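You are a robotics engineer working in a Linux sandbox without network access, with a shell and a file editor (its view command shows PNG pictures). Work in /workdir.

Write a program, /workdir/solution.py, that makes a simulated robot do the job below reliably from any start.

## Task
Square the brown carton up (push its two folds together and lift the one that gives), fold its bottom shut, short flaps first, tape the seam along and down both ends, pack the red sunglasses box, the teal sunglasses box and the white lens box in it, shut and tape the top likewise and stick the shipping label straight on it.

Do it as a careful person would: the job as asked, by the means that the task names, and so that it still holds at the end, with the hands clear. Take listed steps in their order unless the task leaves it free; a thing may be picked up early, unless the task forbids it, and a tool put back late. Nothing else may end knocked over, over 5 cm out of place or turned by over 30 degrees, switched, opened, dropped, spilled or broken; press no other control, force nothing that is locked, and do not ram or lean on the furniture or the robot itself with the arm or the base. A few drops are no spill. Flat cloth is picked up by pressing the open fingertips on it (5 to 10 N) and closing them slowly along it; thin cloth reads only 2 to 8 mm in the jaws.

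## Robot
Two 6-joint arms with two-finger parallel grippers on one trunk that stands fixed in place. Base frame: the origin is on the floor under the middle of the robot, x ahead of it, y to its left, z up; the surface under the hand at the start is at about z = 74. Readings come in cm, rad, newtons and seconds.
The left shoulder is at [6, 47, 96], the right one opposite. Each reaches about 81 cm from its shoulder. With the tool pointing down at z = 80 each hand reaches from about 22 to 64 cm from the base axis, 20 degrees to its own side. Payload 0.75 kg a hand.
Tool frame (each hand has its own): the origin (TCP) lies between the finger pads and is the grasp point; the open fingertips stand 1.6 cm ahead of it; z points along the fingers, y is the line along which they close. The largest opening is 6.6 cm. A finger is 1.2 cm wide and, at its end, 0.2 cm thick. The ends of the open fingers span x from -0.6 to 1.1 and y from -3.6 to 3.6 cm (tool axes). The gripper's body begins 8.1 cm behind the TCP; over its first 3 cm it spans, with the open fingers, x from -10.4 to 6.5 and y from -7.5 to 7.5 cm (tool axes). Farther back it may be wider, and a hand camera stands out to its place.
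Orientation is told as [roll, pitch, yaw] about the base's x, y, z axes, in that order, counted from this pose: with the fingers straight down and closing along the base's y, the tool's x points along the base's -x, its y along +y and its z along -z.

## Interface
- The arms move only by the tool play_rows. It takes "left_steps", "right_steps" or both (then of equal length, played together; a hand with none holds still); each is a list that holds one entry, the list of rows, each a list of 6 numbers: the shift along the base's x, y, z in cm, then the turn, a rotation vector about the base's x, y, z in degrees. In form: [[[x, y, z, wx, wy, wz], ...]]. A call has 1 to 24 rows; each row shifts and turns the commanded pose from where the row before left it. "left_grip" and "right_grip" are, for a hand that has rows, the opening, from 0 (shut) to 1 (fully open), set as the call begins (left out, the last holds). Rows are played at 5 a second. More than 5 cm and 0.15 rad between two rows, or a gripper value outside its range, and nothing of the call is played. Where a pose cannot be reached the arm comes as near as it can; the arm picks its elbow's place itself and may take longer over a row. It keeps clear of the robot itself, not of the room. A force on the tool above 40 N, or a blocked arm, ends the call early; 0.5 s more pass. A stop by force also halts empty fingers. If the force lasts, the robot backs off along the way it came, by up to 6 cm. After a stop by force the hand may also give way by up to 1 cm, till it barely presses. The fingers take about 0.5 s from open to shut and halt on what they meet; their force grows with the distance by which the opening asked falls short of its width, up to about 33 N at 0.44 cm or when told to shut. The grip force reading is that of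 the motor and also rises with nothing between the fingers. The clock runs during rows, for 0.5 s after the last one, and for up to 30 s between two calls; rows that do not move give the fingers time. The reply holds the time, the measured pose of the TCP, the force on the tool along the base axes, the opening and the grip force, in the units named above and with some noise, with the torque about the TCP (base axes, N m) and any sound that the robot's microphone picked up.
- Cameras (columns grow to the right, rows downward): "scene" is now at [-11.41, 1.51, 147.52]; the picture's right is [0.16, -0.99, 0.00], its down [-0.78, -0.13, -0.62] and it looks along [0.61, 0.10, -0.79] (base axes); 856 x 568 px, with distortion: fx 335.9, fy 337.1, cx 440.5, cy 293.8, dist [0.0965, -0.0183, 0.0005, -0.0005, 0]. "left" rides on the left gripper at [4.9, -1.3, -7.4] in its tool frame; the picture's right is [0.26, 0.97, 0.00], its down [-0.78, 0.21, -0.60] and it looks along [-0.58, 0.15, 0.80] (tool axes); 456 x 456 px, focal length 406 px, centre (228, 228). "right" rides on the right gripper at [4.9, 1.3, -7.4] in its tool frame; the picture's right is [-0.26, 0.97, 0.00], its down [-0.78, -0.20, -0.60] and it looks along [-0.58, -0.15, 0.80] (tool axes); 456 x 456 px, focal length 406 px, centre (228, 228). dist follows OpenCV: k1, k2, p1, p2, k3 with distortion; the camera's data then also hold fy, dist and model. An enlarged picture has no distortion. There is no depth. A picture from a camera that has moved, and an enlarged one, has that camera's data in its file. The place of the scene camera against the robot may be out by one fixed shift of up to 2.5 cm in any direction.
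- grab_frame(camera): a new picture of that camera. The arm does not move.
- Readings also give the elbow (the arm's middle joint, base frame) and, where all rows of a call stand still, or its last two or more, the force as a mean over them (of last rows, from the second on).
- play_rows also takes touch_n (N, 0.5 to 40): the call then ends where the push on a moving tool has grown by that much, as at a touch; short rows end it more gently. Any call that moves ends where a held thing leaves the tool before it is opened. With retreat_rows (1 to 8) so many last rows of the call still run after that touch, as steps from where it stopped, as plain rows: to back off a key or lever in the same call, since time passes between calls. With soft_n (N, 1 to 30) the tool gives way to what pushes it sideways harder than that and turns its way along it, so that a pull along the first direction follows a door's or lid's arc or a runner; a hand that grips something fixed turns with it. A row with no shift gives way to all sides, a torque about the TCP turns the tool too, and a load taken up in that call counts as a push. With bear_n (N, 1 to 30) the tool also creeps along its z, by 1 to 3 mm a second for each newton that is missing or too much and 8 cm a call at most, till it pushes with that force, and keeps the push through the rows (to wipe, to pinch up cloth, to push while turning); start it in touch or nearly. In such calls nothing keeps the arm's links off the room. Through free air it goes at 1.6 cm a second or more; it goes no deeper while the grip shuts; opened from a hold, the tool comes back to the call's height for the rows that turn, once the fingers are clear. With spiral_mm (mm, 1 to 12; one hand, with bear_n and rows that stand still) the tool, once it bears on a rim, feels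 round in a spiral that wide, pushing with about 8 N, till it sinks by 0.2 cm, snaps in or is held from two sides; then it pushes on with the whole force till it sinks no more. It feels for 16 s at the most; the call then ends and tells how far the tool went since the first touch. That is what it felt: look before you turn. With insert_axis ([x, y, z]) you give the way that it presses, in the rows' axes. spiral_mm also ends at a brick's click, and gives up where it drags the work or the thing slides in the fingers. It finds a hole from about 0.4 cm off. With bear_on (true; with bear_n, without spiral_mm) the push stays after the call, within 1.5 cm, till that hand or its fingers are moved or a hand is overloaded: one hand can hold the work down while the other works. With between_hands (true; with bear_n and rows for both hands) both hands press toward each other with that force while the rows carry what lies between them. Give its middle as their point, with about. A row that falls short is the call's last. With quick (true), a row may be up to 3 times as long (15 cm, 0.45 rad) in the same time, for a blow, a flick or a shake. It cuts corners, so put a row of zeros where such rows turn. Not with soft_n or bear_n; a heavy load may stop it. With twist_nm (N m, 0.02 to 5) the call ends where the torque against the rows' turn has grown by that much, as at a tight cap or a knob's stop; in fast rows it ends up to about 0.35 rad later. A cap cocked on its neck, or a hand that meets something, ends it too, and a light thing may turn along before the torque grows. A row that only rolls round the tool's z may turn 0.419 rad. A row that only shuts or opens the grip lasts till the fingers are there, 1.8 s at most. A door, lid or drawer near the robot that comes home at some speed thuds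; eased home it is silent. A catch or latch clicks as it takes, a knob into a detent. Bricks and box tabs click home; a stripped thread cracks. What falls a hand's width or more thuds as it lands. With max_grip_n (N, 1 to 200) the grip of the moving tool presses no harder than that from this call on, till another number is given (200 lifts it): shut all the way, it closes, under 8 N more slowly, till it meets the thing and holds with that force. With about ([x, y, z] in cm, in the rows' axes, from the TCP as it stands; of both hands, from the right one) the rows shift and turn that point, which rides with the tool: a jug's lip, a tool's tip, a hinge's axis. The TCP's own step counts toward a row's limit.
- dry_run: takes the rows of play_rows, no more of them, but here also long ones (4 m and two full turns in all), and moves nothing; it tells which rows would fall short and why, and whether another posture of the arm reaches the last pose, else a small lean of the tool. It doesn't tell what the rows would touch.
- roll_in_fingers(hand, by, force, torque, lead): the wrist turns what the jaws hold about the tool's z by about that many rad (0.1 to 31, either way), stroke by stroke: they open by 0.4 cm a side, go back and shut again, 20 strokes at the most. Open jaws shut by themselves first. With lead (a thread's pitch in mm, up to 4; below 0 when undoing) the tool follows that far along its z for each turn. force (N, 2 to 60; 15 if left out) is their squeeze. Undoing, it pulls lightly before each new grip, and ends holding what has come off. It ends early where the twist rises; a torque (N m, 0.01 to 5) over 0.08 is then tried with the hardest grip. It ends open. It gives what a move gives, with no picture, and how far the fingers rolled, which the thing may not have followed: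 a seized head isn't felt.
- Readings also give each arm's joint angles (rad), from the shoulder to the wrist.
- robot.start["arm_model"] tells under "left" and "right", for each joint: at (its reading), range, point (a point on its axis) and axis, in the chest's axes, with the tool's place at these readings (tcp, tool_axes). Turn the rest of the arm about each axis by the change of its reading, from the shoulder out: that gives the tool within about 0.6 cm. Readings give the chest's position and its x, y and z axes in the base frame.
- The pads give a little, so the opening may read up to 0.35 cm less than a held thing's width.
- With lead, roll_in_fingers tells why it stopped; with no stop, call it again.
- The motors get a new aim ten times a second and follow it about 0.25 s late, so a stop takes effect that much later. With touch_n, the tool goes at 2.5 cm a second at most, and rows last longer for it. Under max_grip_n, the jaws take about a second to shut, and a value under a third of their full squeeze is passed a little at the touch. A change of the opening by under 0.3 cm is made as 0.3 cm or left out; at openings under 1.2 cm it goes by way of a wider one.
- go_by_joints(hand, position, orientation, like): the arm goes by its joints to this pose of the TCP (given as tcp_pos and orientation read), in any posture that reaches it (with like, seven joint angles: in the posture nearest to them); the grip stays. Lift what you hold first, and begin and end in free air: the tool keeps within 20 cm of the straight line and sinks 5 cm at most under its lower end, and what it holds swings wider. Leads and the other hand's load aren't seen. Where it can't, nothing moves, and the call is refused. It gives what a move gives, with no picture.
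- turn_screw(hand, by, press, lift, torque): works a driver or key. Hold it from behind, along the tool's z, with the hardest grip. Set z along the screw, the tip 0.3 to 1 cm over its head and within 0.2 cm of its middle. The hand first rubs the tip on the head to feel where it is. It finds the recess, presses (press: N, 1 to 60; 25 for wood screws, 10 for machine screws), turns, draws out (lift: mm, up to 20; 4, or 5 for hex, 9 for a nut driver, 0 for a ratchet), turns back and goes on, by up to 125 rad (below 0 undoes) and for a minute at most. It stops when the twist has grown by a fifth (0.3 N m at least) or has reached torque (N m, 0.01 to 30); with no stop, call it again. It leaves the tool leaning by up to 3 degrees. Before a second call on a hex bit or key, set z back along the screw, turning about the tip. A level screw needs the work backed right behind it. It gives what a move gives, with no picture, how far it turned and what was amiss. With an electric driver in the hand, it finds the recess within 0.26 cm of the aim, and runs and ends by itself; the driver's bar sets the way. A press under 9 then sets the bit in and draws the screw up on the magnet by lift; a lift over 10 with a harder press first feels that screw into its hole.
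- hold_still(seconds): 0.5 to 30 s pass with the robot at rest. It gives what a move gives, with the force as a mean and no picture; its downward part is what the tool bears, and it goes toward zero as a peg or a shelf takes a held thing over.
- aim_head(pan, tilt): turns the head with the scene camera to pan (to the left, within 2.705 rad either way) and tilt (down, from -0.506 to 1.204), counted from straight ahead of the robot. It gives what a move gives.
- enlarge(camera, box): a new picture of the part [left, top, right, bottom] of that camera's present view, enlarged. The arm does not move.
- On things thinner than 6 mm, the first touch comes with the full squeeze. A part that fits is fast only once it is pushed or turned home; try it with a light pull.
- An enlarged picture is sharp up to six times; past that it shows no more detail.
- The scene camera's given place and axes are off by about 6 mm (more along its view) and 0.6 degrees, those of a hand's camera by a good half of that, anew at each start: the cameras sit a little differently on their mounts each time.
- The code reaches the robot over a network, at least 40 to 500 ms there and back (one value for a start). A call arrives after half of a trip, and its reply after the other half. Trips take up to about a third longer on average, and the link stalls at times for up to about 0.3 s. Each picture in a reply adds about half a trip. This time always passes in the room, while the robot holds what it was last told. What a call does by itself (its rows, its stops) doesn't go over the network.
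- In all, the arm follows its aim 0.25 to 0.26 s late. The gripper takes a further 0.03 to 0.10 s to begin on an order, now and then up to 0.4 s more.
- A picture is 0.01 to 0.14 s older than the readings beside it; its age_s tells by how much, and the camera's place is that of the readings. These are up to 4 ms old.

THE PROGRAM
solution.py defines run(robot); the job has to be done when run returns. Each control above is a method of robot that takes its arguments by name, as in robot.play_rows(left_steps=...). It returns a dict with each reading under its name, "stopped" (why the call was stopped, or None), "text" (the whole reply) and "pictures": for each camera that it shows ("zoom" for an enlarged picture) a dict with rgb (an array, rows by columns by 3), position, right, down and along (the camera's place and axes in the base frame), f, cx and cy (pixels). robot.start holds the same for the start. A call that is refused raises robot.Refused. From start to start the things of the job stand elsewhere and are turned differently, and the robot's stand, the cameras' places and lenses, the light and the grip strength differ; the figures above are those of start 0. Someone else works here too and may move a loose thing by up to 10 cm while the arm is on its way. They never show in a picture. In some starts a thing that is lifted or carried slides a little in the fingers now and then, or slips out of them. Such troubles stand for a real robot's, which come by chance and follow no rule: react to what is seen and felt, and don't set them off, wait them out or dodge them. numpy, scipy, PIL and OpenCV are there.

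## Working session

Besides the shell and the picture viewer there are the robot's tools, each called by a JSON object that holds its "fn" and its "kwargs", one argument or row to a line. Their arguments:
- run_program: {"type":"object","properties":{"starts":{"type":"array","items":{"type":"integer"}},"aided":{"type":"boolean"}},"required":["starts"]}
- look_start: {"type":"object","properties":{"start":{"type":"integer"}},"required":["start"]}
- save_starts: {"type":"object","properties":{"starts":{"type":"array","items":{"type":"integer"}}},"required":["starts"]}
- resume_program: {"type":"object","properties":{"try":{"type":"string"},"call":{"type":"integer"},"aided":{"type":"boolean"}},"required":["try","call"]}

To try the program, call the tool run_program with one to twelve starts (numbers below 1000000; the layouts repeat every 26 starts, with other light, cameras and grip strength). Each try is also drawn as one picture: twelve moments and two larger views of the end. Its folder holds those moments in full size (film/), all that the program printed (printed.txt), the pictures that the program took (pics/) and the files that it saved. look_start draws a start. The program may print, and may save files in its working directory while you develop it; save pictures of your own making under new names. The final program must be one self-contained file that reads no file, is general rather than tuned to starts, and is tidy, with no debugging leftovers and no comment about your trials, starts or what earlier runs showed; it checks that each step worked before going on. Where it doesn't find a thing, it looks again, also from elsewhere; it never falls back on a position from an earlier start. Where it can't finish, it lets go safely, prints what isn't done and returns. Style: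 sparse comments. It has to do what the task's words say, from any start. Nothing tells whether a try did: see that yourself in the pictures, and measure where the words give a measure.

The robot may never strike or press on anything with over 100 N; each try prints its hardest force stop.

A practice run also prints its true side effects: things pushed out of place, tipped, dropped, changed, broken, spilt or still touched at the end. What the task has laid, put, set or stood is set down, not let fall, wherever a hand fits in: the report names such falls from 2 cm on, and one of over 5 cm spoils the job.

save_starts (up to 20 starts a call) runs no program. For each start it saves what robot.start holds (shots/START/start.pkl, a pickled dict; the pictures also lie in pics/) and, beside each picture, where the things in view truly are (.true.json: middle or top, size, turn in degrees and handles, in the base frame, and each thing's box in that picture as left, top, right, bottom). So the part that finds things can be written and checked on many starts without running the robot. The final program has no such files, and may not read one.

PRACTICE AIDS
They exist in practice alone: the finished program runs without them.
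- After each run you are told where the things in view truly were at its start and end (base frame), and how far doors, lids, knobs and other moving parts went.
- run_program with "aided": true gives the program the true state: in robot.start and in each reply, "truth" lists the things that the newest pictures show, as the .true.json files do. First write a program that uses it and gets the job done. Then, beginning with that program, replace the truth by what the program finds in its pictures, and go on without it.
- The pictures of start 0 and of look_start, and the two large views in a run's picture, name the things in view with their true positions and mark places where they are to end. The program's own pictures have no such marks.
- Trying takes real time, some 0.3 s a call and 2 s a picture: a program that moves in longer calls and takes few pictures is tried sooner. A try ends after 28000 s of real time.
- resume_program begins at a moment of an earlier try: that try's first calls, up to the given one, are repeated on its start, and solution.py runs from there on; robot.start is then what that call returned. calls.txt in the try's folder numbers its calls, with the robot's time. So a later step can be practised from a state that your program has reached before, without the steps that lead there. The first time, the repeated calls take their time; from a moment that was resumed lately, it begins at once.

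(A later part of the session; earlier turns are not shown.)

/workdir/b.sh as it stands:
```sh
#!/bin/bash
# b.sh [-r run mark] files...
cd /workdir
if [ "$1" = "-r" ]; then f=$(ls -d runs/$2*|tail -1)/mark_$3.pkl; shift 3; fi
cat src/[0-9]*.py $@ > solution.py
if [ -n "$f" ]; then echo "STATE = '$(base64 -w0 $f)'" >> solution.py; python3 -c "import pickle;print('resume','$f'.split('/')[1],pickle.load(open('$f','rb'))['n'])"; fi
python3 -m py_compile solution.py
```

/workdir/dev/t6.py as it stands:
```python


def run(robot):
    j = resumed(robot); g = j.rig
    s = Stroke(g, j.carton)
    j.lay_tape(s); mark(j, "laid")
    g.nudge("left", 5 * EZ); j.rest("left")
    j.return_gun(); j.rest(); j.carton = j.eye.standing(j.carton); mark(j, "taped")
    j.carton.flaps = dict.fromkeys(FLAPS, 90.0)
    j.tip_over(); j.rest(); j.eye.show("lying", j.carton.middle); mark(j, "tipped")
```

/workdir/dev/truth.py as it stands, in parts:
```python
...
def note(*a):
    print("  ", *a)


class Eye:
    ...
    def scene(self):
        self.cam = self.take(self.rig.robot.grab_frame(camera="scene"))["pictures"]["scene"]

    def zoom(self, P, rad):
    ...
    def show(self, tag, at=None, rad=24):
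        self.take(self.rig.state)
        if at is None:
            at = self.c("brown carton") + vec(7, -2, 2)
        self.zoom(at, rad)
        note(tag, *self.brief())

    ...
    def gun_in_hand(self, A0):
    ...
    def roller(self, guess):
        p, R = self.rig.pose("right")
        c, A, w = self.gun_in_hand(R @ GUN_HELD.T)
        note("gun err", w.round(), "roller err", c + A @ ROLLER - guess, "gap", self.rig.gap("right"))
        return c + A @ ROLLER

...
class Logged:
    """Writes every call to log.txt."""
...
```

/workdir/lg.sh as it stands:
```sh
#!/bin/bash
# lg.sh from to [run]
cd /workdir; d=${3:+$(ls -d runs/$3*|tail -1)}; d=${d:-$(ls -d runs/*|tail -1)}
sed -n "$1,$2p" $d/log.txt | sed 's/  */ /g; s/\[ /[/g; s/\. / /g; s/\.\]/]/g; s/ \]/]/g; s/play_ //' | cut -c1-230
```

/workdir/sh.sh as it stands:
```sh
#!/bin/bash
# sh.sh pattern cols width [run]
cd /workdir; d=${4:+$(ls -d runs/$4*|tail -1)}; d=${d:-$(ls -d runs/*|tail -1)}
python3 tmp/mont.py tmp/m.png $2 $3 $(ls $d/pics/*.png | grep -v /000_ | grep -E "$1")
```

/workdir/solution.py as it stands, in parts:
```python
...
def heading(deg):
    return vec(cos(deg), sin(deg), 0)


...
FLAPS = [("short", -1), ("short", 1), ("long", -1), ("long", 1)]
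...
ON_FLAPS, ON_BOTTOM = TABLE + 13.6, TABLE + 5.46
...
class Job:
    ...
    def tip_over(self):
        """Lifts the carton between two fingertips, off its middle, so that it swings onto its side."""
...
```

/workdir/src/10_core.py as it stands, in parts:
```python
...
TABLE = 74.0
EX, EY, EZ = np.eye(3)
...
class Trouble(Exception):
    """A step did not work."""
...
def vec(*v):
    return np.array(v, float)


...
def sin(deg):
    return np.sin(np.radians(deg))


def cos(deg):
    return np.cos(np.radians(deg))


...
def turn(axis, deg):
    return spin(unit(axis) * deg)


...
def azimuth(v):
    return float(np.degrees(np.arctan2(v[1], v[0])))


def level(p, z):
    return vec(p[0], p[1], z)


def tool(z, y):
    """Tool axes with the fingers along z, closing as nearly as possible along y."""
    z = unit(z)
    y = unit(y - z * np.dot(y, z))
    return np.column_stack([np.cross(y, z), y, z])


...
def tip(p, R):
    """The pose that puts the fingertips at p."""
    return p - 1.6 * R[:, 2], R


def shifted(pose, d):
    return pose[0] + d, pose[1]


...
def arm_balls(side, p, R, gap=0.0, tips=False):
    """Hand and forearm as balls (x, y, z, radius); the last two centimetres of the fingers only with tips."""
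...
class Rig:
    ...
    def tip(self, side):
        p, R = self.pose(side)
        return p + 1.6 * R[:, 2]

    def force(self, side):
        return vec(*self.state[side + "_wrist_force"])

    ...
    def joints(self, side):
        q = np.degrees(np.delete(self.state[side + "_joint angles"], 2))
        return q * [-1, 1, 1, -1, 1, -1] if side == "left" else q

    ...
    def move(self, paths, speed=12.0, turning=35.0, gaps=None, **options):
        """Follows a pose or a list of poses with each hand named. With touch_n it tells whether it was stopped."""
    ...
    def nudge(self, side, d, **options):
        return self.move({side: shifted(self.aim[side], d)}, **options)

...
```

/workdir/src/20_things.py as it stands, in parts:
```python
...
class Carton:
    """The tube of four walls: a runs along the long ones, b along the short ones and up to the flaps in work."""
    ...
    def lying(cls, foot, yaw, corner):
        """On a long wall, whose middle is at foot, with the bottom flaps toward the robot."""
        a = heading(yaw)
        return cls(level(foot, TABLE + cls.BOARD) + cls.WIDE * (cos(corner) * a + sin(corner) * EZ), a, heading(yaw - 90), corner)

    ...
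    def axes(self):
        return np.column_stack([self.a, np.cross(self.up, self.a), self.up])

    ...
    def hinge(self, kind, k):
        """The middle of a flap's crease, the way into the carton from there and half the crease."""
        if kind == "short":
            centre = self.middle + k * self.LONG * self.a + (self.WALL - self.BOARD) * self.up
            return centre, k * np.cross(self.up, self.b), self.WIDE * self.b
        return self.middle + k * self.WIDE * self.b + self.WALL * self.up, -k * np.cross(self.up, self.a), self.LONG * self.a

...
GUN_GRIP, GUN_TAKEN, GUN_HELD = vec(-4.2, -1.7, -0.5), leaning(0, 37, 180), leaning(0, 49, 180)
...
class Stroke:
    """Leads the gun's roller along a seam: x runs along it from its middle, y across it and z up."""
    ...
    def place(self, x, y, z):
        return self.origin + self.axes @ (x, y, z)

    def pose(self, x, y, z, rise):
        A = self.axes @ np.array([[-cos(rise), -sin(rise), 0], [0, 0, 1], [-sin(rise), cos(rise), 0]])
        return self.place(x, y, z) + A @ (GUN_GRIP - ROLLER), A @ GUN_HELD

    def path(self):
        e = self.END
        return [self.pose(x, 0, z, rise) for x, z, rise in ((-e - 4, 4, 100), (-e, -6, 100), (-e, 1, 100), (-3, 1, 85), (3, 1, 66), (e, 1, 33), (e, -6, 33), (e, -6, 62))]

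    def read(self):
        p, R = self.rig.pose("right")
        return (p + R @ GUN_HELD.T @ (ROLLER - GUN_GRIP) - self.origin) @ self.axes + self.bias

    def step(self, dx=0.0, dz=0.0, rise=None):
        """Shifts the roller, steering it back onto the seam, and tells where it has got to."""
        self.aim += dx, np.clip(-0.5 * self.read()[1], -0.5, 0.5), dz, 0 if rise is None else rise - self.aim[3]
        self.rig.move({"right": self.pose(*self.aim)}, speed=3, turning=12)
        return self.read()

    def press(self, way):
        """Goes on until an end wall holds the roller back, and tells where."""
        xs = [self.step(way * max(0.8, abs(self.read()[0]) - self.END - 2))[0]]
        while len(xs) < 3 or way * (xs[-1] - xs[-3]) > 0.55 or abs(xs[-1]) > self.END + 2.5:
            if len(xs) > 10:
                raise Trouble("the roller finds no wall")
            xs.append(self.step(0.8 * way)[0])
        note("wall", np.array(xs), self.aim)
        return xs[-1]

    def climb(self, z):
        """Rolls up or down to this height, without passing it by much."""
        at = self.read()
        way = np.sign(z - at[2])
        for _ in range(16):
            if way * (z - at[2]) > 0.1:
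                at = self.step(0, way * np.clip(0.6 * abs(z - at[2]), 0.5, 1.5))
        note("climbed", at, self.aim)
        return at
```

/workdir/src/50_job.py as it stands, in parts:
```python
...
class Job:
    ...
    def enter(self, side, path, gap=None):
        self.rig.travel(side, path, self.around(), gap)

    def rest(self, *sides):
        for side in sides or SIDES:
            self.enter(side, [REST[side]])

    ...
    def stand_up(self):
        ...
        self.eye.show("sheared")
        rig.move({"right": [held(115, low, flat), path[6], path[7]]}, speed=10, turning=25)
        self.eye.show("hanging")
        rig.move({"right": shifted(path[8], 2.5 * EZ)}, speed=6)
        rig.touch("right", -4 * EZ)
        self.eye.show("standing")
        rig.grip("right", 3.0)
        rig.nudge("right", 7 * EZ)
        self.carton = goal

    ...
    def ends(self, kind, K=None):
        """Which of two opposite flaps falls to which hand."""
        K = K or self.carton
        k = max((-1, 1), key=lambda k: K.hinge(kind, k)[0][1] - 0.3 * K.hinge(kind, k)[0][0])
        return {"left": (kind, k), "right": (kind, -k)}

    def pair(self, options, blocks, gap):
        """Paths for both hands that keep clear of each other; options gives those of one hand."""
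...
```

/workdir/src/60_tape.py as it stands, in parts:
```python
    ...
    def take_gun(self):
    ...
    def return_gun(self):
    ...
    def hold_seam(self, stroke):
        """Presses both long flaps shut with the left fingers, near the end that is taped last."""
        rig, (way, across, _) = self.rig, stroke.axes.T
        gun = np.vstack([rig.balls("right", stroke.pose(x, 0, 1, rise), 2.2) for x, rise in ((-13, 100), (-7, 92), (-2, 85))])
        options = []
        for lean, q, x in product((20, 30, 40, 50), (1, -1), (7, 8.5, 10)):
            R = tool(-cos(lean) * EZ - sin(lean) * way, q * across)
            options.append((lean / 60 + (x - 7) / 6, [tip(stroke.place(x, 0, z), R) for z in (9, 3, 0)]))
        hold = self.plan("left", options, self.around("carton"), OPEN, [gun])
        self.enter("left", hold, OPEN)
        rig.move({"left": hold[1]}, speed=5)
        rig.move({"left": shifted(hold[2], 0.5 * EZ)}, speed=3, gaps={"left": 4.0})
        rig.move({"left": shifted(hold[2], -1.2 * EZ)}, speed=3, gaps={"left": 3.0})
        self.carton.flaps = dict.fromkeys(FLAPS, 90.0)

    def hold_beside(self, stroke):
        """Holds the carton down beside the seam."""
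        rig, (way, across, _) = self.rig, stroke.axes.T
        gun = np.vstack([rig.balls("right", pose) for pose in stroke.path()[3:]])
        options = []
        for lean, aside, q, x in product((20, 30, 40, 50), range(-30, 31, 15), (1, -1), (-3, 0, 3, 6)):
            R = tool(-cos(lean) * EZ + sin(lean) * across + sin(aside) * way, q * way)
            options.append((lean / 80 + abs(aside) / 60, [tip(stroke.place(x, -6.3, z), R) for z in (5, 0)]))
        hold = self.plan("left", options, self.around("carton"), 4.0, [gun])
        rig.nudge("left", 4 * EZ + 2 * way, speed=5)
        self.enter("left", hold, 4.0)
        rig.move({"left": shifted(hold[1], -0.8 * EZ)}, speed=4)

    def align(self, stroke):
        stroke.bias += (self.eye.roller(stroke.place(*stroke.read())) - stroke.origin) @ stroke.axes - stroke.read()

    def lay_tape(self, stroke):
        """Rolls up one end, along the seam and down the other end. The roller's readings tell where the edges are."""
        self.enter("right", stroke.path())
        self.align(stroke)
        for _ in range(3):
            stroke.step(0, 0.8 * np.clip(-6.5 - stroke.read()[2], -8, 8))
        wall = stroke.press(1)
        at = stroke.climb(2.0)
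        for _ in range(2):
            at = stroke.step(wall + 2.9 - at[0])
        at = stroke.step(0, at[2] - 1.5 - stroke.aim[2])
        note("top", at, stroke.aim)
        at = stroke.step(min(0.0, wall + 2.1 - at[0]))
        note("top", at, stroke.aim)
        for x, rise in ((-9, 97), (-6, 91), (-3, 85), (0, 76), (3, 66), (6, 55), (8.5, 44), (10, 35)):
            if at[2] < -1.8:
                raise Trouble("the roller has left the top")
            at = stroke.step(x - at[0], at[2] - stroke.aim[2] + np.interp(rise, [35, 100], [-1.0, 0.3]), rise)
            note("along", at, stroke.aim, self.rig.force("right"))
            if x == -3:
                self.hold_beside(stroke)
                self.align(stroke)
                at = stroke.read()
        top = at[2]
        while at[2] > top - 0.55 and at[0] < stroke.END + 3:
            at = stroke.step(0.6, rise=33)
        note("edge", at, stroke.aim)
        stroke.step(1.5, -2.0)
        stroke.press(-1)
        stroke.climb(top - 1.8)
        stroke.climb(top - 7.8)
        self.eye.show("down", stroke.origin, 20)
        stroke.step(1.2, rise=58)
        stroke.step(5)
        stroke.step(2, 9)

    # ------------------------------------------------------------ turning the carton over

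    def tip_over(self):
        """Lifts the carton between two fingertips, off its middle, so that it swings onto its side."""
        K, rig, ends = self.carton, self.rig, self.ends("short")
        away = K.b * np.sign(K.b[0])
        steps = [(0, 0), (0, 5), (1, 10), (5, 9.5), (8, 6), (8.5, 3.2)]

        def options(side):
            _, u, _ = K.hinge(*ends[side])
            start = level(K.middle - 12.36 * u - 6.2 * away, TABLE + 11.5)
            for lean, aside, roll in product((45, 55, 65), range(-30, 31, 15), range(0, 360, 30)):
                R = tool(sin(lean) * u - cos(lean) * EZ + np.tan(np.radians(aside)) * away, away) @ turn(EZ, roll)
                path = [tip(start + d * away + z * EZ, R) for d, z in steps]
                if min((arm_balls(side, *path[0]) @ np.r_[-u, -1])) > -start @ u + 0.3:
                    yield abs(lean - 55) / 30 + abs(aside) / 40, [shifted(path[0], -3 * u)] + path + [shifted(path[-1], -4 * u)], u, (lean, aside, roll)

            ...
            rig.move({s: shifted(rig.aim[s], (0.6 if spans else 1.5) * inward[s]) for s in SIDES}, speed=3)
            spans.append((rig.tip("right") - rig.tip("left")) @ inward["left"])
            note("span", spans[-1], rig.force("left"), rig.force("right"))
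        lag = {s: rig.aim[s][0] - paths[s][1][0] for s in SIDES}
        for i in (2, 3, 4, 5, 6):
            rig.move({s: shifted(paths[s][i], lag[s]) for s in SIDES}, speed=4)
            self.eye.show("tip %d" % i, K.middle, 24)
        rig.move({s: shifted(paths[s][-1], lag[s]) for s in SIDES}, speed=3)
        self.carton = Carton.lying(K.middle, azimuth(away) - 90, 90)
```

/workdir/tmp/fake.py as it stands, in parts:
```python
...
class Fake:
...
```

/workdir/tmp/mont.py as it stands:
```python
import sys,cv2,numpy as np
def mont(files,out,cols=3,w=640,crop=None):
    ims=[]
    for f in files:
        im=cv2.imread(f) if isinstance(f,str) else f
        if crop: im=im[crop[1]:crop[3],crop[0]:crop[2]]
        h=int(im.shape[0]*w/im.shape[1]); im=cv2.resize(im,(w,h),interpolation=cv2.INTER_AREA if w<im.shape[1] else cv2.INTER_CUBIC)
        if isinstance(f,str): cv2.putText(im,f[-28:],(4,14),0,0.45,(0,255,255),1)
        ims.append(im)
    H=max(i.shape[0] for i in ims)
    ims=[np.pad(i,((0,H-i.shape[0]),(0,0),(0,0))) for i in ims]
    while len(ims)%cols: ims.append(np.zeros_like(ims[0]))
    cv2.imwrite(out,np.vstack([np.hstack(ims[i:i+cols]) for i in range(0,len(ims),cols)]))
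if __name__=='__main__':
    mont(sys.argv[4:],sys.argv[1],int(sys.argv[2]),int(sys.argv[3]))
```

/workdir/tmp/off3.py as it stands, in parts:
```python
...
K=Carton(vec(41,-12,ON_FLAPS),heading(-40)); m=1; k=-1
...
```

```bash
cd /workdir && python3 - <<'E'
s=open('src/60_tape.py').read()
s=s.replace("min((arm_balls(side, *path[0]) @ np.r_[-u, -1]))","min(arm_balls(side, *path[0])[:-5] @ np.r_[-u, -1])")
a=s.index("    def align"); b=s.index("        self.eye.show(\"down\"")
s=s[:a]+'''    def align(self, stroke):
        stroke.bias[1] = (self.eye.roller(stroke.place(*stroke.read())) - stroke.origin) @ stroke.axes[:, 1] - stroke.read()[1] + stroke.bias[1]

    def lay_tape(self, stroke):
        """Rolls up one end, along the seam and down the other end. The roller's readings tell where the edges are."""
        self.enter("right", stroke.path())
        self.align(stroke)
        for _ in range(3):
            stroke.step(0, 0.8 * np.clip(-6.5 - stroke.read()[2], -8, 8))
        wall = stroke.press(1)
        stroke.climb(-2.0, 1)
        at = stroke.climb(2.4)
        at = stroke.step(wall + 2.9 - at[0], 0.5, 86)
        at = stroke.step(wall + 2.9 - at[0], 2.0 - stroke.aim[2])
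        for x, rise in ((wall + 2.9, 86), (wall + 2.9, 86), (wall + 2.1, 86), (-9, 86), (-6, 84), (-3, 82), (0, 75), (3, 66), (6, 55), (8.5, 44), (10, 35)):
            if at[2] < -2.2:
                raise Trouble("the roller has left the top")
            at = stroke.step(x - at[0], at[2] - stroke.aim[2] + np.interp(rise, [35, 86], [-1.2, 0.0]), rise)
            note("along", at, stroke.aim, self.rig.force("right"))
            if x == -3:
                self.hold_beside(stroke)
                self.align(stroke)
                at = stroke.read()
        top = at[2]
        while at[2] > top - 0.55 and at[0] < stroke.END + 3:
            at = stroke.step(0.6, rise=33)
        note("edge", at, stroke.aim)
        stroke.step(1.5, -2.0)
        stroke.press(-1)
        stroke.climb(top - 1.9, -1)
        stroke.climb(top - 7.5, -1)
'''+s[b:]
open('src/60_tape.py','w').write(s)
s=open('src/20_things.py').read()
s=s[:s.index("    def press(self")]+'''    def press(self, way):
        """Goes on until an end wall holds the roller back, and tells where."""
        at = self.step(way * max(0.8, abs(self.read()[0]) - self.END - 2))
        for _ in range(12):
            last, at = at, self.step(0.7 * way)
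            if way * (self.aim[0] - at[0]) > 1.6 and way * (at[0] - last[0]) < 0.35 and abs(at[0]) < self.END + 2.5:
                note("wall", at, self.aim)
                return at[0]
        raise Trouble("the roller finds no wall")

    def climb(self, z, lean=0):
        """Rolls up or down to this height without passing it by much, leaning on the wall if told which way it lies."""
        at, start = self.read(), self.aim[0]
        way = np.sign(z - at[2])
        for _ in range(16):
            if way * (z - at[2]) > 0.1:
                x = np.clip(at[0] + 1.7 * lean, start - 1.5, start + 1.5) if lean else start
                at = self.step(x - self.aim[0], way * np.clip(0.6 * abs(z - at[2]), 0.5, 1.5))
        note("climbed", at, self.aim)
        return at
'''
s=s.replace("(-3, 1, 85), (3, 1, 66)","(-3, 1, 82), (3, 1, 66)")
open('src/20_things.py','w').write(s)
E
./sh.sh 'zoom' 3 450; ./b.sh -r 057 hold dev/truth.py dev/t6.py
```

```text
resume 057_start1 208
```

{"fn": "resume_program", "kwargs": {
  "try": "057_start1",
  "call": 208,
  "aided": true
}}

```text
start 1: the program crashed; ended at 646 s after 93 calls; force stops 0; side effects: none; picture: runs/061_start1/film.png
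truly, at the start (base frame, cm): brown carton middle [34.7, -12.3, 74.2], turned -76.0 degrees; red sunglasses box middle [41.1, 8.3, 76.1], turned 13.0 degrees; brown carton inside top [30.4, -13.4, 82.8], turned -76.0 degrees; teal sunglasses box middle [43.6, 19.9, 76.1], turned 9.0 degrees; white lens box middle [59.5, 5.6, 76.0], turned -164.0 degrees; shipping label middle [58.3, 22.5, 81.5], turned -93.0 degrees; brown carton left wall middle [33.9, -8.9, 74.9], turned to 2.0 degrees (shut 90.0, open 0.0); brown carton left bottom flap middle [25.2, -11.1, 74.9], turned to 0.0 degrees (shut 90.0, open 0.0); brown carton front bottom flap middle [25.6, -14.6, 74.2], turned to 0.0 degrees (shut 90.0, open 0.0); brown carton left top flap middle [42.6, -6.7, 74.9], turned to 0.0 degrees (shut 90.0, open 0.0); brown carton back wall middle [39.0, -28.7, 75.2], turned to 178.0 degrees (shut 90.0, open 0.0); brown carton back bottom flap middle [29.9, -31.1, 75.2], turned to 0.0 degrees (shut 90.0, open 0.0); brown carton front top flap middle [43.8, -10.0, 74.2], turned to 0.0 degrees (shut 90.0, open 0.0); brown carton back top flap middle [48.1, -26.4, 75.2], turned to 0.0 degrees (shut 90.0, open 0.0); label feeder middle [60.9, 22.4, 77.7], turned -93.0 degrees
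truly, at the end (base frame, cm): brown carton middle [39.2, -17.3, 87.6], turned -29.0 degrees; red sunglasses box middle [34.4, 28.0, 76.1], turned 16.0 degrees; brown carton inside top [43.4, -9.8, 92.1], turned -29.0 degrees; teal sunglasses box middle [43.6, 19.9, 76.1], turned 9.0 degrees; white lens box middle [59.5, 5.6, 76.0], turned -164.0 degrees; shipping label middle [58.3, 22.5, 81.5], turned -93.0 degrees; red tape gun middle [46.0, -54.9, 76.9], turned 8.0 degrees; brown carton front bottom flap middle [41.3, -13.6, 92.7], turned to 90.1 degrees (shut 90.0, open 0.0)
truly, parts that move: brown carton left wall turns from 90 (shut) to 0 (open) degrees: 2 at the start, 2 to 89 on the way, 89 at the end; brown carton left bottom flap turns from 90 (shut) to 0 (open) degrees: 0 at the start, 0 to 90 on the way, 90 at the end; brown carton front bottom flap turns from 90 (shut) to 0 (open) degrees: 0 at the start, 0 to 90.3 on the way, 90.1 at the end; brown carton left top flap turns from 90 (shut) to 0 (open) degrees: 0 at the start, -0.9 to 0 on the way, -0.4 at the end; brown carton back wall turns from 90 (shut) to 0 (open) degrees: 178 at the start, 91 to 178 on the way, 91 at the end; brown carton back bottom flap turns from 90 (shut) to 0 (open) degrees: 0 at the start, 0 to 90.3 on the way, 90.3 at the end; brown carton front top flap turns from 90 (shut) to 0 (open) degrees: 0 at the start, 0 to 2.1 on the way, 0 at the end; brown carton back top flap turns from 90 (shut) to 0 (open) degrees: 0 at the start, 0 to 0 on the way, 0 at the end
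   gun err [-2.  2.  1.] roller err [ 0.25 -0.19 -0.32] gap 2.19
   wall [-11.52   0.04  -6.68] [ -9.08  -1.16  -4.05 100.  ]
   climbed [-11.56  -0.1   -1.88] [ -9.88  -1.14   0.33 100.  ]
   climbed [-10.24  -0.39   2.39] [ -9.88  -1.02   3.28 100.  ]
   along [-8.48 -0.54  1.49] [-9.02 -0.34  1.52 86.  ] [4.1 4.2 8.5]
   along [-8.55 -0.3   1.48] [-9.16 -0.07  1.49 86.  ] [4.1 3.5 8.1]
   along [-9.5  -0.06  1.48] [-10.02   0.08   1.48  86.  ] [0.9 1.7 4. ]
   along [-9.46 -0.02  1.46] [-9.52  0.11  1.48 86.  ] [2.6 2.3 7.9]
   along [-6.63  0.13  1.51] [-6.06  0.12  1.42 84.  ] [4.  1.  7.8]
   along [-2.93 -0.17  1.56] [-2.44  0.05  1.42 82.  ] [2.4 0.  5.8]
   plan left 2.0 
   gun err [-1.  0. -0.] roller err [ 0.03 -0.42 -0.62] gap 2.19
   along [0.11 0.35 1.6 ] [ 0.2  -0.08  1.32 75.  ] [0.2 0.9 0.2]
   along [2.41 0.37 1.57] [ 3.09 -0.26  1.13 66.  ] [-0.9 -4.3  1.3]
   along [5.92 0.16 1.34] [ 6.68 -0.44  0.84 55.  ] [-0.5 -4.4 -1.5]
   along [8.42 0.14 0.87] [ 9.26 -0.52  0.35 44.  ] [-0.7 -5.5  0. ]
   along [10.02  0.06  0.28] [10.85 -0.59 -0.33 35.  ] [ 1.6 -5.8  0.7]
   edge [15.14  0.29 -1.05] [15.05 -0.62 -0.33 33.  ]
   wall [12.92  0.   -4.92] [10.83 -1.28 -2.33 33.  ]
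   climbed [12.82 -0.1  -1.64] [11.13 -1.1   1.8  33.  ]
   climbed [12.87 -0.02 -7.49] [11.17 -1.12 -6.89 33.  ]
   down {'backB': 90, 'frontB': 90, 'leftB': 90, 'leftwall': 89, 'rightB': 90} [35.5, -16.8, 87.6] -39.0 90
MARK laid 282
   gun down {'backB': 90, 'frontB': 90, 'leftB': 90, 'leftwall': 89, 'rightB': 90} [39.2, -17.3, 87.6] -29.0 90
   look {'frontB': 90} [39.2, -17.3, 87.6] -29.0 90
MARK taped 301
   pair -1.2 [(55, 0, 30), (45, 30, 0)]
Traceback (most recent call last):
  File "solution.py", line 1316, in run
    j.tip_over(); j.rest(); j.eye.show("lying", j.carton.middle); mark(j, "tipped")
    ~~~~~~~~~~^^
  File "solution.py", line 1114, in tip_over
    plan = self.pair(options, self.around("carton"), 0.0)
  File "solution.py", line 826, in pair
    raise Trouble("the arms find no way to work together there")
<run_path>.Trouble: the arms find no way to work together there
```

```bash
cd /workdir && grep -n "MARK" runs/061_start1/log.txt; ./lg.sh 70 84; ./sh.sh 'zoom' 4 400
```

```text
75:MARK laid
95:MARK taped
70 grab_ {'camera': 'scene'} 
71 enlar {'camera': 'scene'} 
72 R d[4.2 -3.6 4.5] tip[26 5.3 100.4] F[-7 10 -1] g2.3 
73 R d[-3.7 3.4 0] tip[24.2 7.3 101.7] F[-1 -6 -5] g2.3 
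74 R d[-1.5 1.3 9] tip[22.8 9 110.5] F[1 -7 -8] g2.3 
MARK laid
75 L d[0 0 5] tip[40 -1 94.9] F[-1 1 -1] g3.9 
76 L d[-13.4 52.2 9.6] tip[27.3 51.9 106.2] F[3 1 2] g3.9 
77 R d[-0.8 -28.4 1.8] tip[21.9 -19.3 112.9] F[-0 4 -2] g2.3 
78 R d[15.6 -21.7 0] tip[37.3 -42 112.8] F[-1 -1 -6] g2.3 
79 R d[2.2 12.4 -2.7] tip[39.3 -29 109.7] F[-2 -1 -4] g2.2 
80 R d[1.8 9.2 9.2] tip[41.6 -18.7 119.5] F[-0 1 -4] g2.2 
81 R d[10.3 -27.1 2.7] tip[52.5 -46.7 122.4] F[-2 1 -6] g2.2 
82 R d[-6.1 -11 -28.1] tip[45.4 -57.9 94.6] F[0 -1 -2] g2.2 
83 R d[-2.7 1.2 -4.6] tip[42.6 -56.7 90] F[1 -1 -4] g2.2 
```

View /workdir/tmp/m.png

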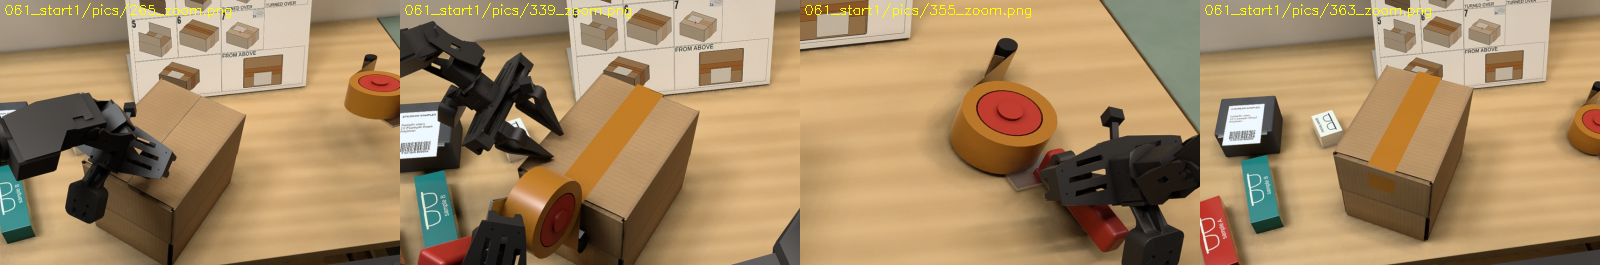

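```bash
cd /workdir && python3 -c "
import cv2,numpy as np
a=cv2.imread('runs/061_start1/pics/363_zoom.png');import glob
b=cv2.imread(sorted(glob.glob('runs/060_start1/pics/*zoom.png'))[-1])
h,w=a.shape[:2]
f=lambda a:cv2.resize(a[int(h*.45):int(h*.9),int(w*.28):int(w*.62)],(600,530))
cv2.imwrite('tmp/m.png',np.hstack([f(a),f(b)]))"
```

```text
(no output)
```

View /workdir/tmp/m.png

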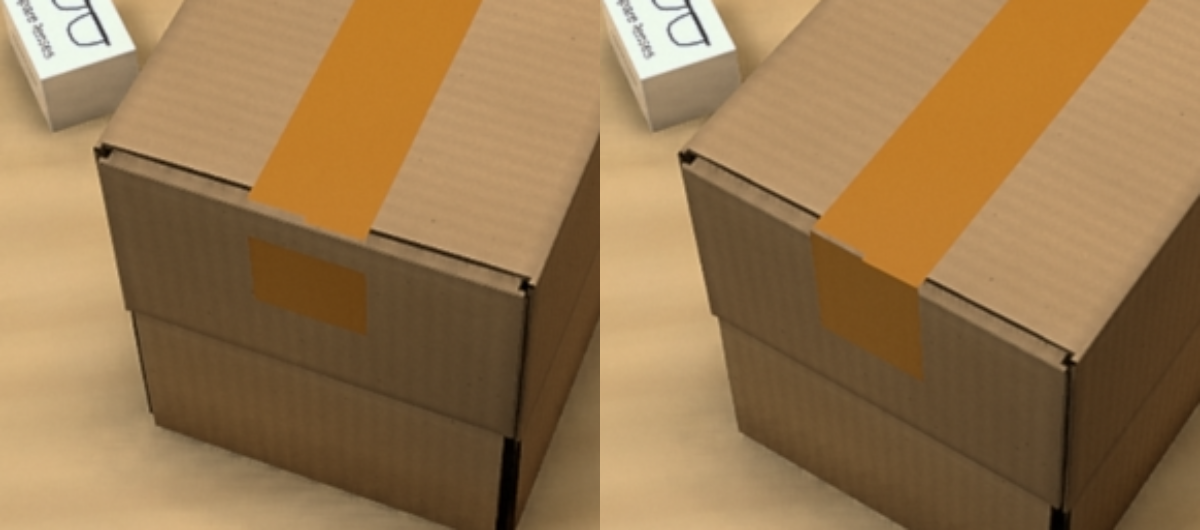

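```bash
cd /workdir && cat tmp/fake.py tmp/off3.py | head -60; python3 - <<'E'
s=open('/workdir/src/60_tape.py').read()
a=s.index("        stroke.climb(top - 1.9, -1)"); b=s.index("    # ------------------------------------------------------------ turning")
s=s[:a]+'''        stroke.climb(top - 7.3, -1)
        stroke.climb(top - 3.0, -1)
        stroke.climb(top + 1.2)
        stroke.step(0, 6)
        self.eye.show("taped", stroke.origin, 20)
        self.rig.nudge("left", 6 * EZ, speed=6)
        self.rest("left")
        self.rig.move({"right": [stroke.pose(x, 0, 9, rise) for x, rise in ((8, 45), (0, 70), (-12, 90))]}, speed=10, turning=20)

'''+s[b:]
s=s.replace('shifted(hold[2], -1.2 * EZ)','shifted(hold[2], -2.2 * EZ)').replace('shifted(hold[1], -0.8 * EZ)','shifted(hold[1], -1.6 * EZ)')
a=s.index("        steps = [(0, 0)"); b=s.index("        plan = self.pair(options")
s=s[:a]+'''        yaw = azimuth(away) - 90
        goal = Carton.lying(self.place + (-1, -3, 0), -52, 90)
        start, end = level(K.middle - 6.2 * away, TABLE + 11.5), level(goal.middle - 2 * goal.up, TABLE + 14.7)
        steps = [(0, 0), (0, 5), (0.15, 10), (0.6, 10), (0.9, 6.5), (1, 3.2)]

        def options(side):
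            _, u, _ = K.hinge(*ends[side])
            for lean, aside, roll in product((40, 50, 60), range(-30, 46, 15), range(0, 360, 30)):
                R = tool(sin(lean) * u - cos(lean) * EZ + np.tan(np.radians(aside)) * away, away) @ turn(EZ, roll)
                if min(arm_balls(side, *tip(vec(0, 0, 0), R))[:-5] @ np.r_[-u, -1]) > 0.2:
                    turns = [(level(start + t * (end - start), start[2] + z), turn(EZ, t * (goal.yaw - yaw))) for t, z in steps]
                    path = [tip(p - 12.36 * Q @ u, Q @ R) for p, Q in turns]
                    yield abs(lean - 55) / 30 + abs(aside) / 50, [shifted(path[0], -3 * u)] + path + [shifted(path[-1], -4 * u)], u, (lean, aside, roll)

'''+s[b:]
s=s.replace("self.carton = Carton.lying(K.middle, azimuth(away) - 90, 90)","self.carton = goal")
open('/workdir/src/60_tape.py','w').write(s)
s=open('/workdir/src/20_things.py').read()
s=s.replace('''            last, at = at, self.step(0.7 * way)
            if way * (self.aim[0] - at[0]) > 1.6 and way * (at[0] - last[0]) < 0.35 and abs(at[0]) < self.END + 2.5:''','''            last, at = at, self.step(0.6 * way)
            if way * (self.aim[0] - at[0]) > 1.3 and way * (at[0] - last[0]) < 0.35 and abs(at[0]) < self.END + 2.5:''')
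s=s.replace("at[0] + 1.7 * lean","at[0] + 1.5 * lean")
open('/workdir/src/20_things.py','w').write(s)
s=open('/workdir/dev/t6.py').read()
s=s.replace('''    g.nudge("left", 5 * EZ); j.rest("left")\n''','')
open('/workdir/dev/t6.py','w').write(s)
E
```

```text
"""offline robot: perfect tracking, truth frozen; for checking plans"""
import numpy as np, pickle, json, glob
from scipy.spatial.transform import Rotation
class Fake:
    class Refused(Exception): pass
    def __init__(s, S, k):
        s.S=S; s.start=pickle.load(open(f'/workdir/shots/{k}/start.pkl','rb')); s.st=dict(s.start); s.n=0
        T={}
        for f in glob.glob(f'/workdir/shots/{k}/pics/*.true.json'):
            d=json.load(open(f)); d=d if isinstance(d,list) else d.get('things',d)
            for t in d: T[t['name']]=t
        s.st['truth']=s.start['truth']=list(T.values()); s.st['text']=''; s.st['stopped']=None
        s.st['pictures']=dict(s.start['pictures'],zoom=None)
    def pose(s,side): return np.array(s.st[side+'_tcp_pos']), Rotation.from_euler('xyz',s.st[side+'_orientation']).as_matrix()@s.S.DOWN
    def q(s,side):
        q=np.degrees(np.delete(s.st[side+'_joint angles'],2)); return q*[-1,1,1,-1,1,-1] if side=='left' else q
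    def put(s,side,p,R,like):
        S=s.S; both,spare=S.postures(side,p,R); q=min((like+S.wrap(c-like) for c in both),key=lambda c:np.abs(c-like)[3:].sum())
        if spare<0 or (q<S.LIMITS[:,0]-1).any() or (q>S.LIMITS[:,1]+1).any(): print('      !! limit',side,p.round(1),q.round(),round(spare,1))
        s.st[side+'_tcp_pos']=p; s.st[side+'_orientation']=Rotation.from_matrix(R@S.DOWN).as_euler('xyz')
        s.st[side+'_joint angles']=np.radians(np.insert(q*[-1,1,1,-1,1,-1] if side=='left' else q,2,0))
    def play_rows(s,**kw):
        s.st=dict(s.st,stopped=None); s.n+=1
        for side in('left','right'):
            if side+'_grip' in kw: s.st[side+'_finger_gap']=6.6*kw[side+'_grip']
            for r in kw.get(side+'_steps',[[]])[0]:
                assert np.linalg.norm(r[:3])<=5 and np.linalg.norm(r[3:])<=8.59,r
                p,R=s.pose(side); p=p+r[:3]; R=s.S.spin(r[3:])@R
                if 'touch_n' in kw and (p+1.6*R[:,2])[2]<74: s.st['stopped']='touch'; break
                s.put(side,p,R,s.q(side))
        return s.st
    def go_by_joints(s,hand,position,orientation,like):
        s.st=dict(s.st,stopped=None); q=np.degrees(np.delete(like,2)); q=q*[-1,1,1,-1,1,-1] if hand=='left' else q
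        print('      hop',hand,s.q(hand).round(),q.round())
        s.put(hand,np.array(position),Rotation.from_euler('xyz',orientation).as_matrix()@s.S.DOWN,q); return s.st
    def grab_frame(s,**k): return s.st
    enlarge=hold_still=aim_head=grab_frame
import sys,time; sys.path[:0]=['/workdir','/workdir/tmp']
from solution import *
K=Carton(vec(41,-12,ON_FLAPS),heading(-40)); m=1; k=-1
for depth in (3.3,2,1,0,-1.5,-3,-5,-7,-9):
    res=[]
    for lean,across in product(range(15,41,5),np.arange(-3,7.1,.5)):
        R = tool(sin(lean) * m * K.b - cos(lean) * EZ, K.a)
        R = R if R[:, 0] @ K.b * m < 0 else R @ turn(EZ, 180)
        B=arm_balls('right',*tip(K.top + across * m * K.b - depth * EZ, R),OPEN,True)
        bl=[K.flap('long',-m,0)]+[K.flap('long',m,t) for t in (0,14,28,40)]+K.walls()
        D=np.array([distance(B[:,:3],b)-B[:,3] for b in bl])
        res.append((round(D.min(),1),lean,across))
    print(depth,[max(r for r in res if r[1]==l) for l in (20,25,30,35)])
```

```bash
cd /workdir && ./b.sh -r 057 hold dev/truth.py dev/t6.py; cat > tmp/off4.py <<'E'
import sys,time; sys.path[:0]=['/workdir','/workdir/tmp']
import solution as S
from solution import *
from fake import Fake
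class Done(Exception): pass
for near,yaw,dx in ((18,-40,0),(22,-40,0),(25,-30,2),(29,-40,0),(29,-46,2)):
    j=Job(Fake(S,1)); j.near,j.edge=near,40; j.items={}
    j.carton=Carton(level(j.place+(dx,0,0),ON_FLAPS),heading(yaw),flaps=dict.fromkeys(FLAPS,90.))
    def stop(*a): raise Done
    j.enter=stop
    t=time.time()
    try: j.tip_over()
    except (Done,Trouble) as e: print(near,yaw,repr(e),round(time.time()-t,1))
E
python3 tmp/off4.py
```

```text
resume 057_start1 208
   pair 2.0 [(50, 15, 0), (50, 15, 0)]
18 -40 Done() 0.5
   pair 2.0 [(50, 15, 0), (50, 15, 0)]
22 -40 Done() 0.6
   pair 1.97 [(40, 0, 60), (50, 45, 0)]
25 -30 Done() 1.0
   pair 2.0 [(50, 15, 0), (50, 30, 0)]
29 -40 Done() 0.6
   pair 1.73 [(50, 15, 0), (50, 15, 0)]
29 -46 Done() 0.6
```

{"fn": "resume_program", "kwargs": {
  "try": "057_start1",
  "call": 208,
  "aided": true
}}

```text
start 1: the program crashed; ended at 480 s after 1 calls; force stops 0; side effects: parcel back bottom is still touched; parcel front bottom is still touched; picture: runs/062_start1/film.png
truly, at the start (base frame, cm): brown carton middle [34.7, -12.3, 74.2], turned -76.0 degrees; red sunglasses box middle [41.1, 8.3, 76.1], turned 13.0 degrees; brown carton inside top [30.4, -13.4, 82.8], turned -76.0 degrees; teal sunglasses box middle [43.6, 19.9, 76.1], turned 9.0 degrees; white lens box middle [59.5, 5.6, 76.0], turned -164.0 degrees; shipping label middle [58.3, 22.5, 81.5], turned -93.0 degrees; brown carton left wall middle [33.9, -8.9, 74.9], turned to 2.0 degrees (shut 90.0, open 0.0); brown carton left bottom flap middle [25.2, -11.1, 74.9], turned to 0.0 degrees (shut 90.0, open 0.0); brown carton front bottom flap middle [25.6, -14.6, 74.2], turned to 0.0 degrees (shut 90.0, open 0.0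); brown carton left top flap middle [42.6, -6.7, 74.9], turned to 0.0 degrees (shut 90.0, open 0.0); brown carton back wall middle [39.0, -28.7, 75.2], turned to 178.0 degrees (shut 90.0, open 0.0); brown carton back bottom flap middle [29.9, -31.1, 75.2], turned to 0.0 degrees (shut 90.0, open 0.0); brown carton front top flap middle [43.8, -10.0, 74.2], turned to 0.0 degrees (shut 90.0, open 0.0); brown carton back top flap middle [48.1, -26.4, 75.2], turned to 0.0 degrees (shut 90.0, open 0.0); label feeder middle [60.9, 22.4, 77.7], turned -93.0 degrees
truly, at the end (base frame, cm): brown carton middle [34.7, -16.5, 87.6], turned -41.0 degrees; red sunglasses box middle [34.4, 28.0, 76.1], turned 16.0 degrees; brown carton inside top [40.4, -10.0, 92.1], turned -41.0 degrees; teal sunglasses box middle [43.6, 19.9, 76.1], turned 9.0 degrees; white lens box middle [59.5, 5.6, 76.0], turned -164.0 degrees; shipping label middle [58.3, 22.5, 81.5], turned -93.0 degrees; brown carton left bottom flap middle [34.6, -4.9, 92.3], turned to 90.0 degrees (shut 90.0, open 0.0); brown carton left wall middle [31.4, -2.0, 87.6], turned to 88.9 degrees (shut 90.0, open 0.0); brown carton front bottom flap middle [37.6, -13.3, 92.8], turned to 88.9 degrees (shut 90.0, open 0.0); brown carton back bottom flap middle [43.5, -6.9, 92.7], turned to 90.3 degrees (shut 90.0, open 0.0); brown carton back wall middle [46.4, -3.6, 87.6], turned to 91.1 degrees (shut 90.0, open 0.0); brown carton right bottom flap middle [46.5, -15.2, 92.3], turned to 90.0 degrees (shut 90.0, open 0.0); brown carton left top flap middle [31.3, -2.0, 78.7], turned to -0.9 degrees (shut 90.0, open 0.0); brown carton front top flap middle [34.7, -16.5, 78.3], turned to 0.7 degrees (shut 90.0, open 0.0);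 brown carton right wall middle [49.7, -18.1, 87.6], turned to 88.9 degrees (shut 90.0, open 0.0); red tape gun middle [63.5, -53.8, 76.9], turned 114.0 degrees
truly, parts that move: brown carton left wall turns from 90 (shut) to 0 (open) degrees: 2 at the start, 2 to 89 on the way, 88.9 at the end; brown carton left bottom flap turns from 90 (shut) to 0 (open) degrees: 0 at the start, 0 to 90 on the way, 90 at the end; brown carton front bottom flap turns from 90 (shut) to 0 (open) degrees: 0 at the start, 0 to 89 on the way, 88.9 at the end; brown carton left top flap turns from 90 (shut) to 0 (open) degrees: 0 at the start, -0.9 to 0 on the way, -0.9 at the end; brown carton back wall turns from 90 (shut) to 0 (open) degrees: 178 at the start, 91 to 178 on the way, 91.1 at the end; brown carton back bottom flap turns from 90 (shut) to 0 (open) degrees: 0 at the start, 0 to 90.3 on the way, 90.3 at the end; brown carton front top flap turns from 90 (shut) to 0 (open) degrees: 0 at the start, 0 to 0.7 on the way, 0.7 at the end; brown carton back top flap turns from 90 (shut) to 0 (open) degrees: 0 at the start, 0 to 0 on the way, 0 at the end
Traceback (most recent call last):
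  File "solution.py", line 1317, in run
    j.lay_tape(s); mark(j, "laid")
    ~~~~~~~~~~^^^
  File "solution.py", line 1066, in lay_tape
    self.enter("right", stroke.path())
    ~~~~~~~~~~^^^^^^^^^^^^^^^^^^^^^^^^
  File "solution.py", line 588, in enter
    self.rig.travel(side, path, self.around(), gap)
    ~~~~~~~~~~~~~~~^^^^^^^^^^^^^^^^^^^^^^^^^^^^^^^^
  File "solution.py", line 386, in travel
    self.move({side: poses + [path[0]]}, **pace)
    ~~~~~~~~~^^^^^^^^^^^^^^^^^^^^^^^^^^^^^^^^^^^
  File "solution.py", line 280, in move
    raise Trouble(self.state["stopped"] or "a pose is out of reach")
<run_path>.Trouble: stopped in row 21 (right hand): the held thing left the tool; the commanded pose is now the measured one
```

```bash
cd /workdir
cat > dev/t7.py <<'E'


def slip(j):
    g = j.rig
    p, R = g.pose("right")
    if "red tape gun" not in [t["name"] for t in g.state.get("truth", [])]: j.eye.scene()
    c, B, w = j.eye.gun_in_hand(R @ GUN_HELD.T)
    return "%s%s" % (w.round(0), (B.T @ (p - c)).round(1))


def run(robot):
    j = Job(Logged(robot)); g = j.rig; j.near, j.edge = 22, 30
    j.rest()
    j.take_gun(); print("taken", slip(j), g.state["right_gripper_force"])
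    s = Stroke(g, Carton(vec(41, -12, ON_FLAPS), heading(-40)))
    up = g.aim["right"]
    for n in range(5):
        for goal in (s.path(), [up]):
            try:
                j.enter("right", goal)
            except Trouble as e:
                print(n, len(goal), e, g.state["clock"], g.joints("right").round(), "gravity", (-(g.pose("right")[1] @ GUN_HELD.T)[2]).round(2)); return
            if n in (0, 4): print(n, slip(j), end=" ")
    j.return_gun()
E
./b.sh dev/truth.py dev/t7.py
```

```text
(no output)
```

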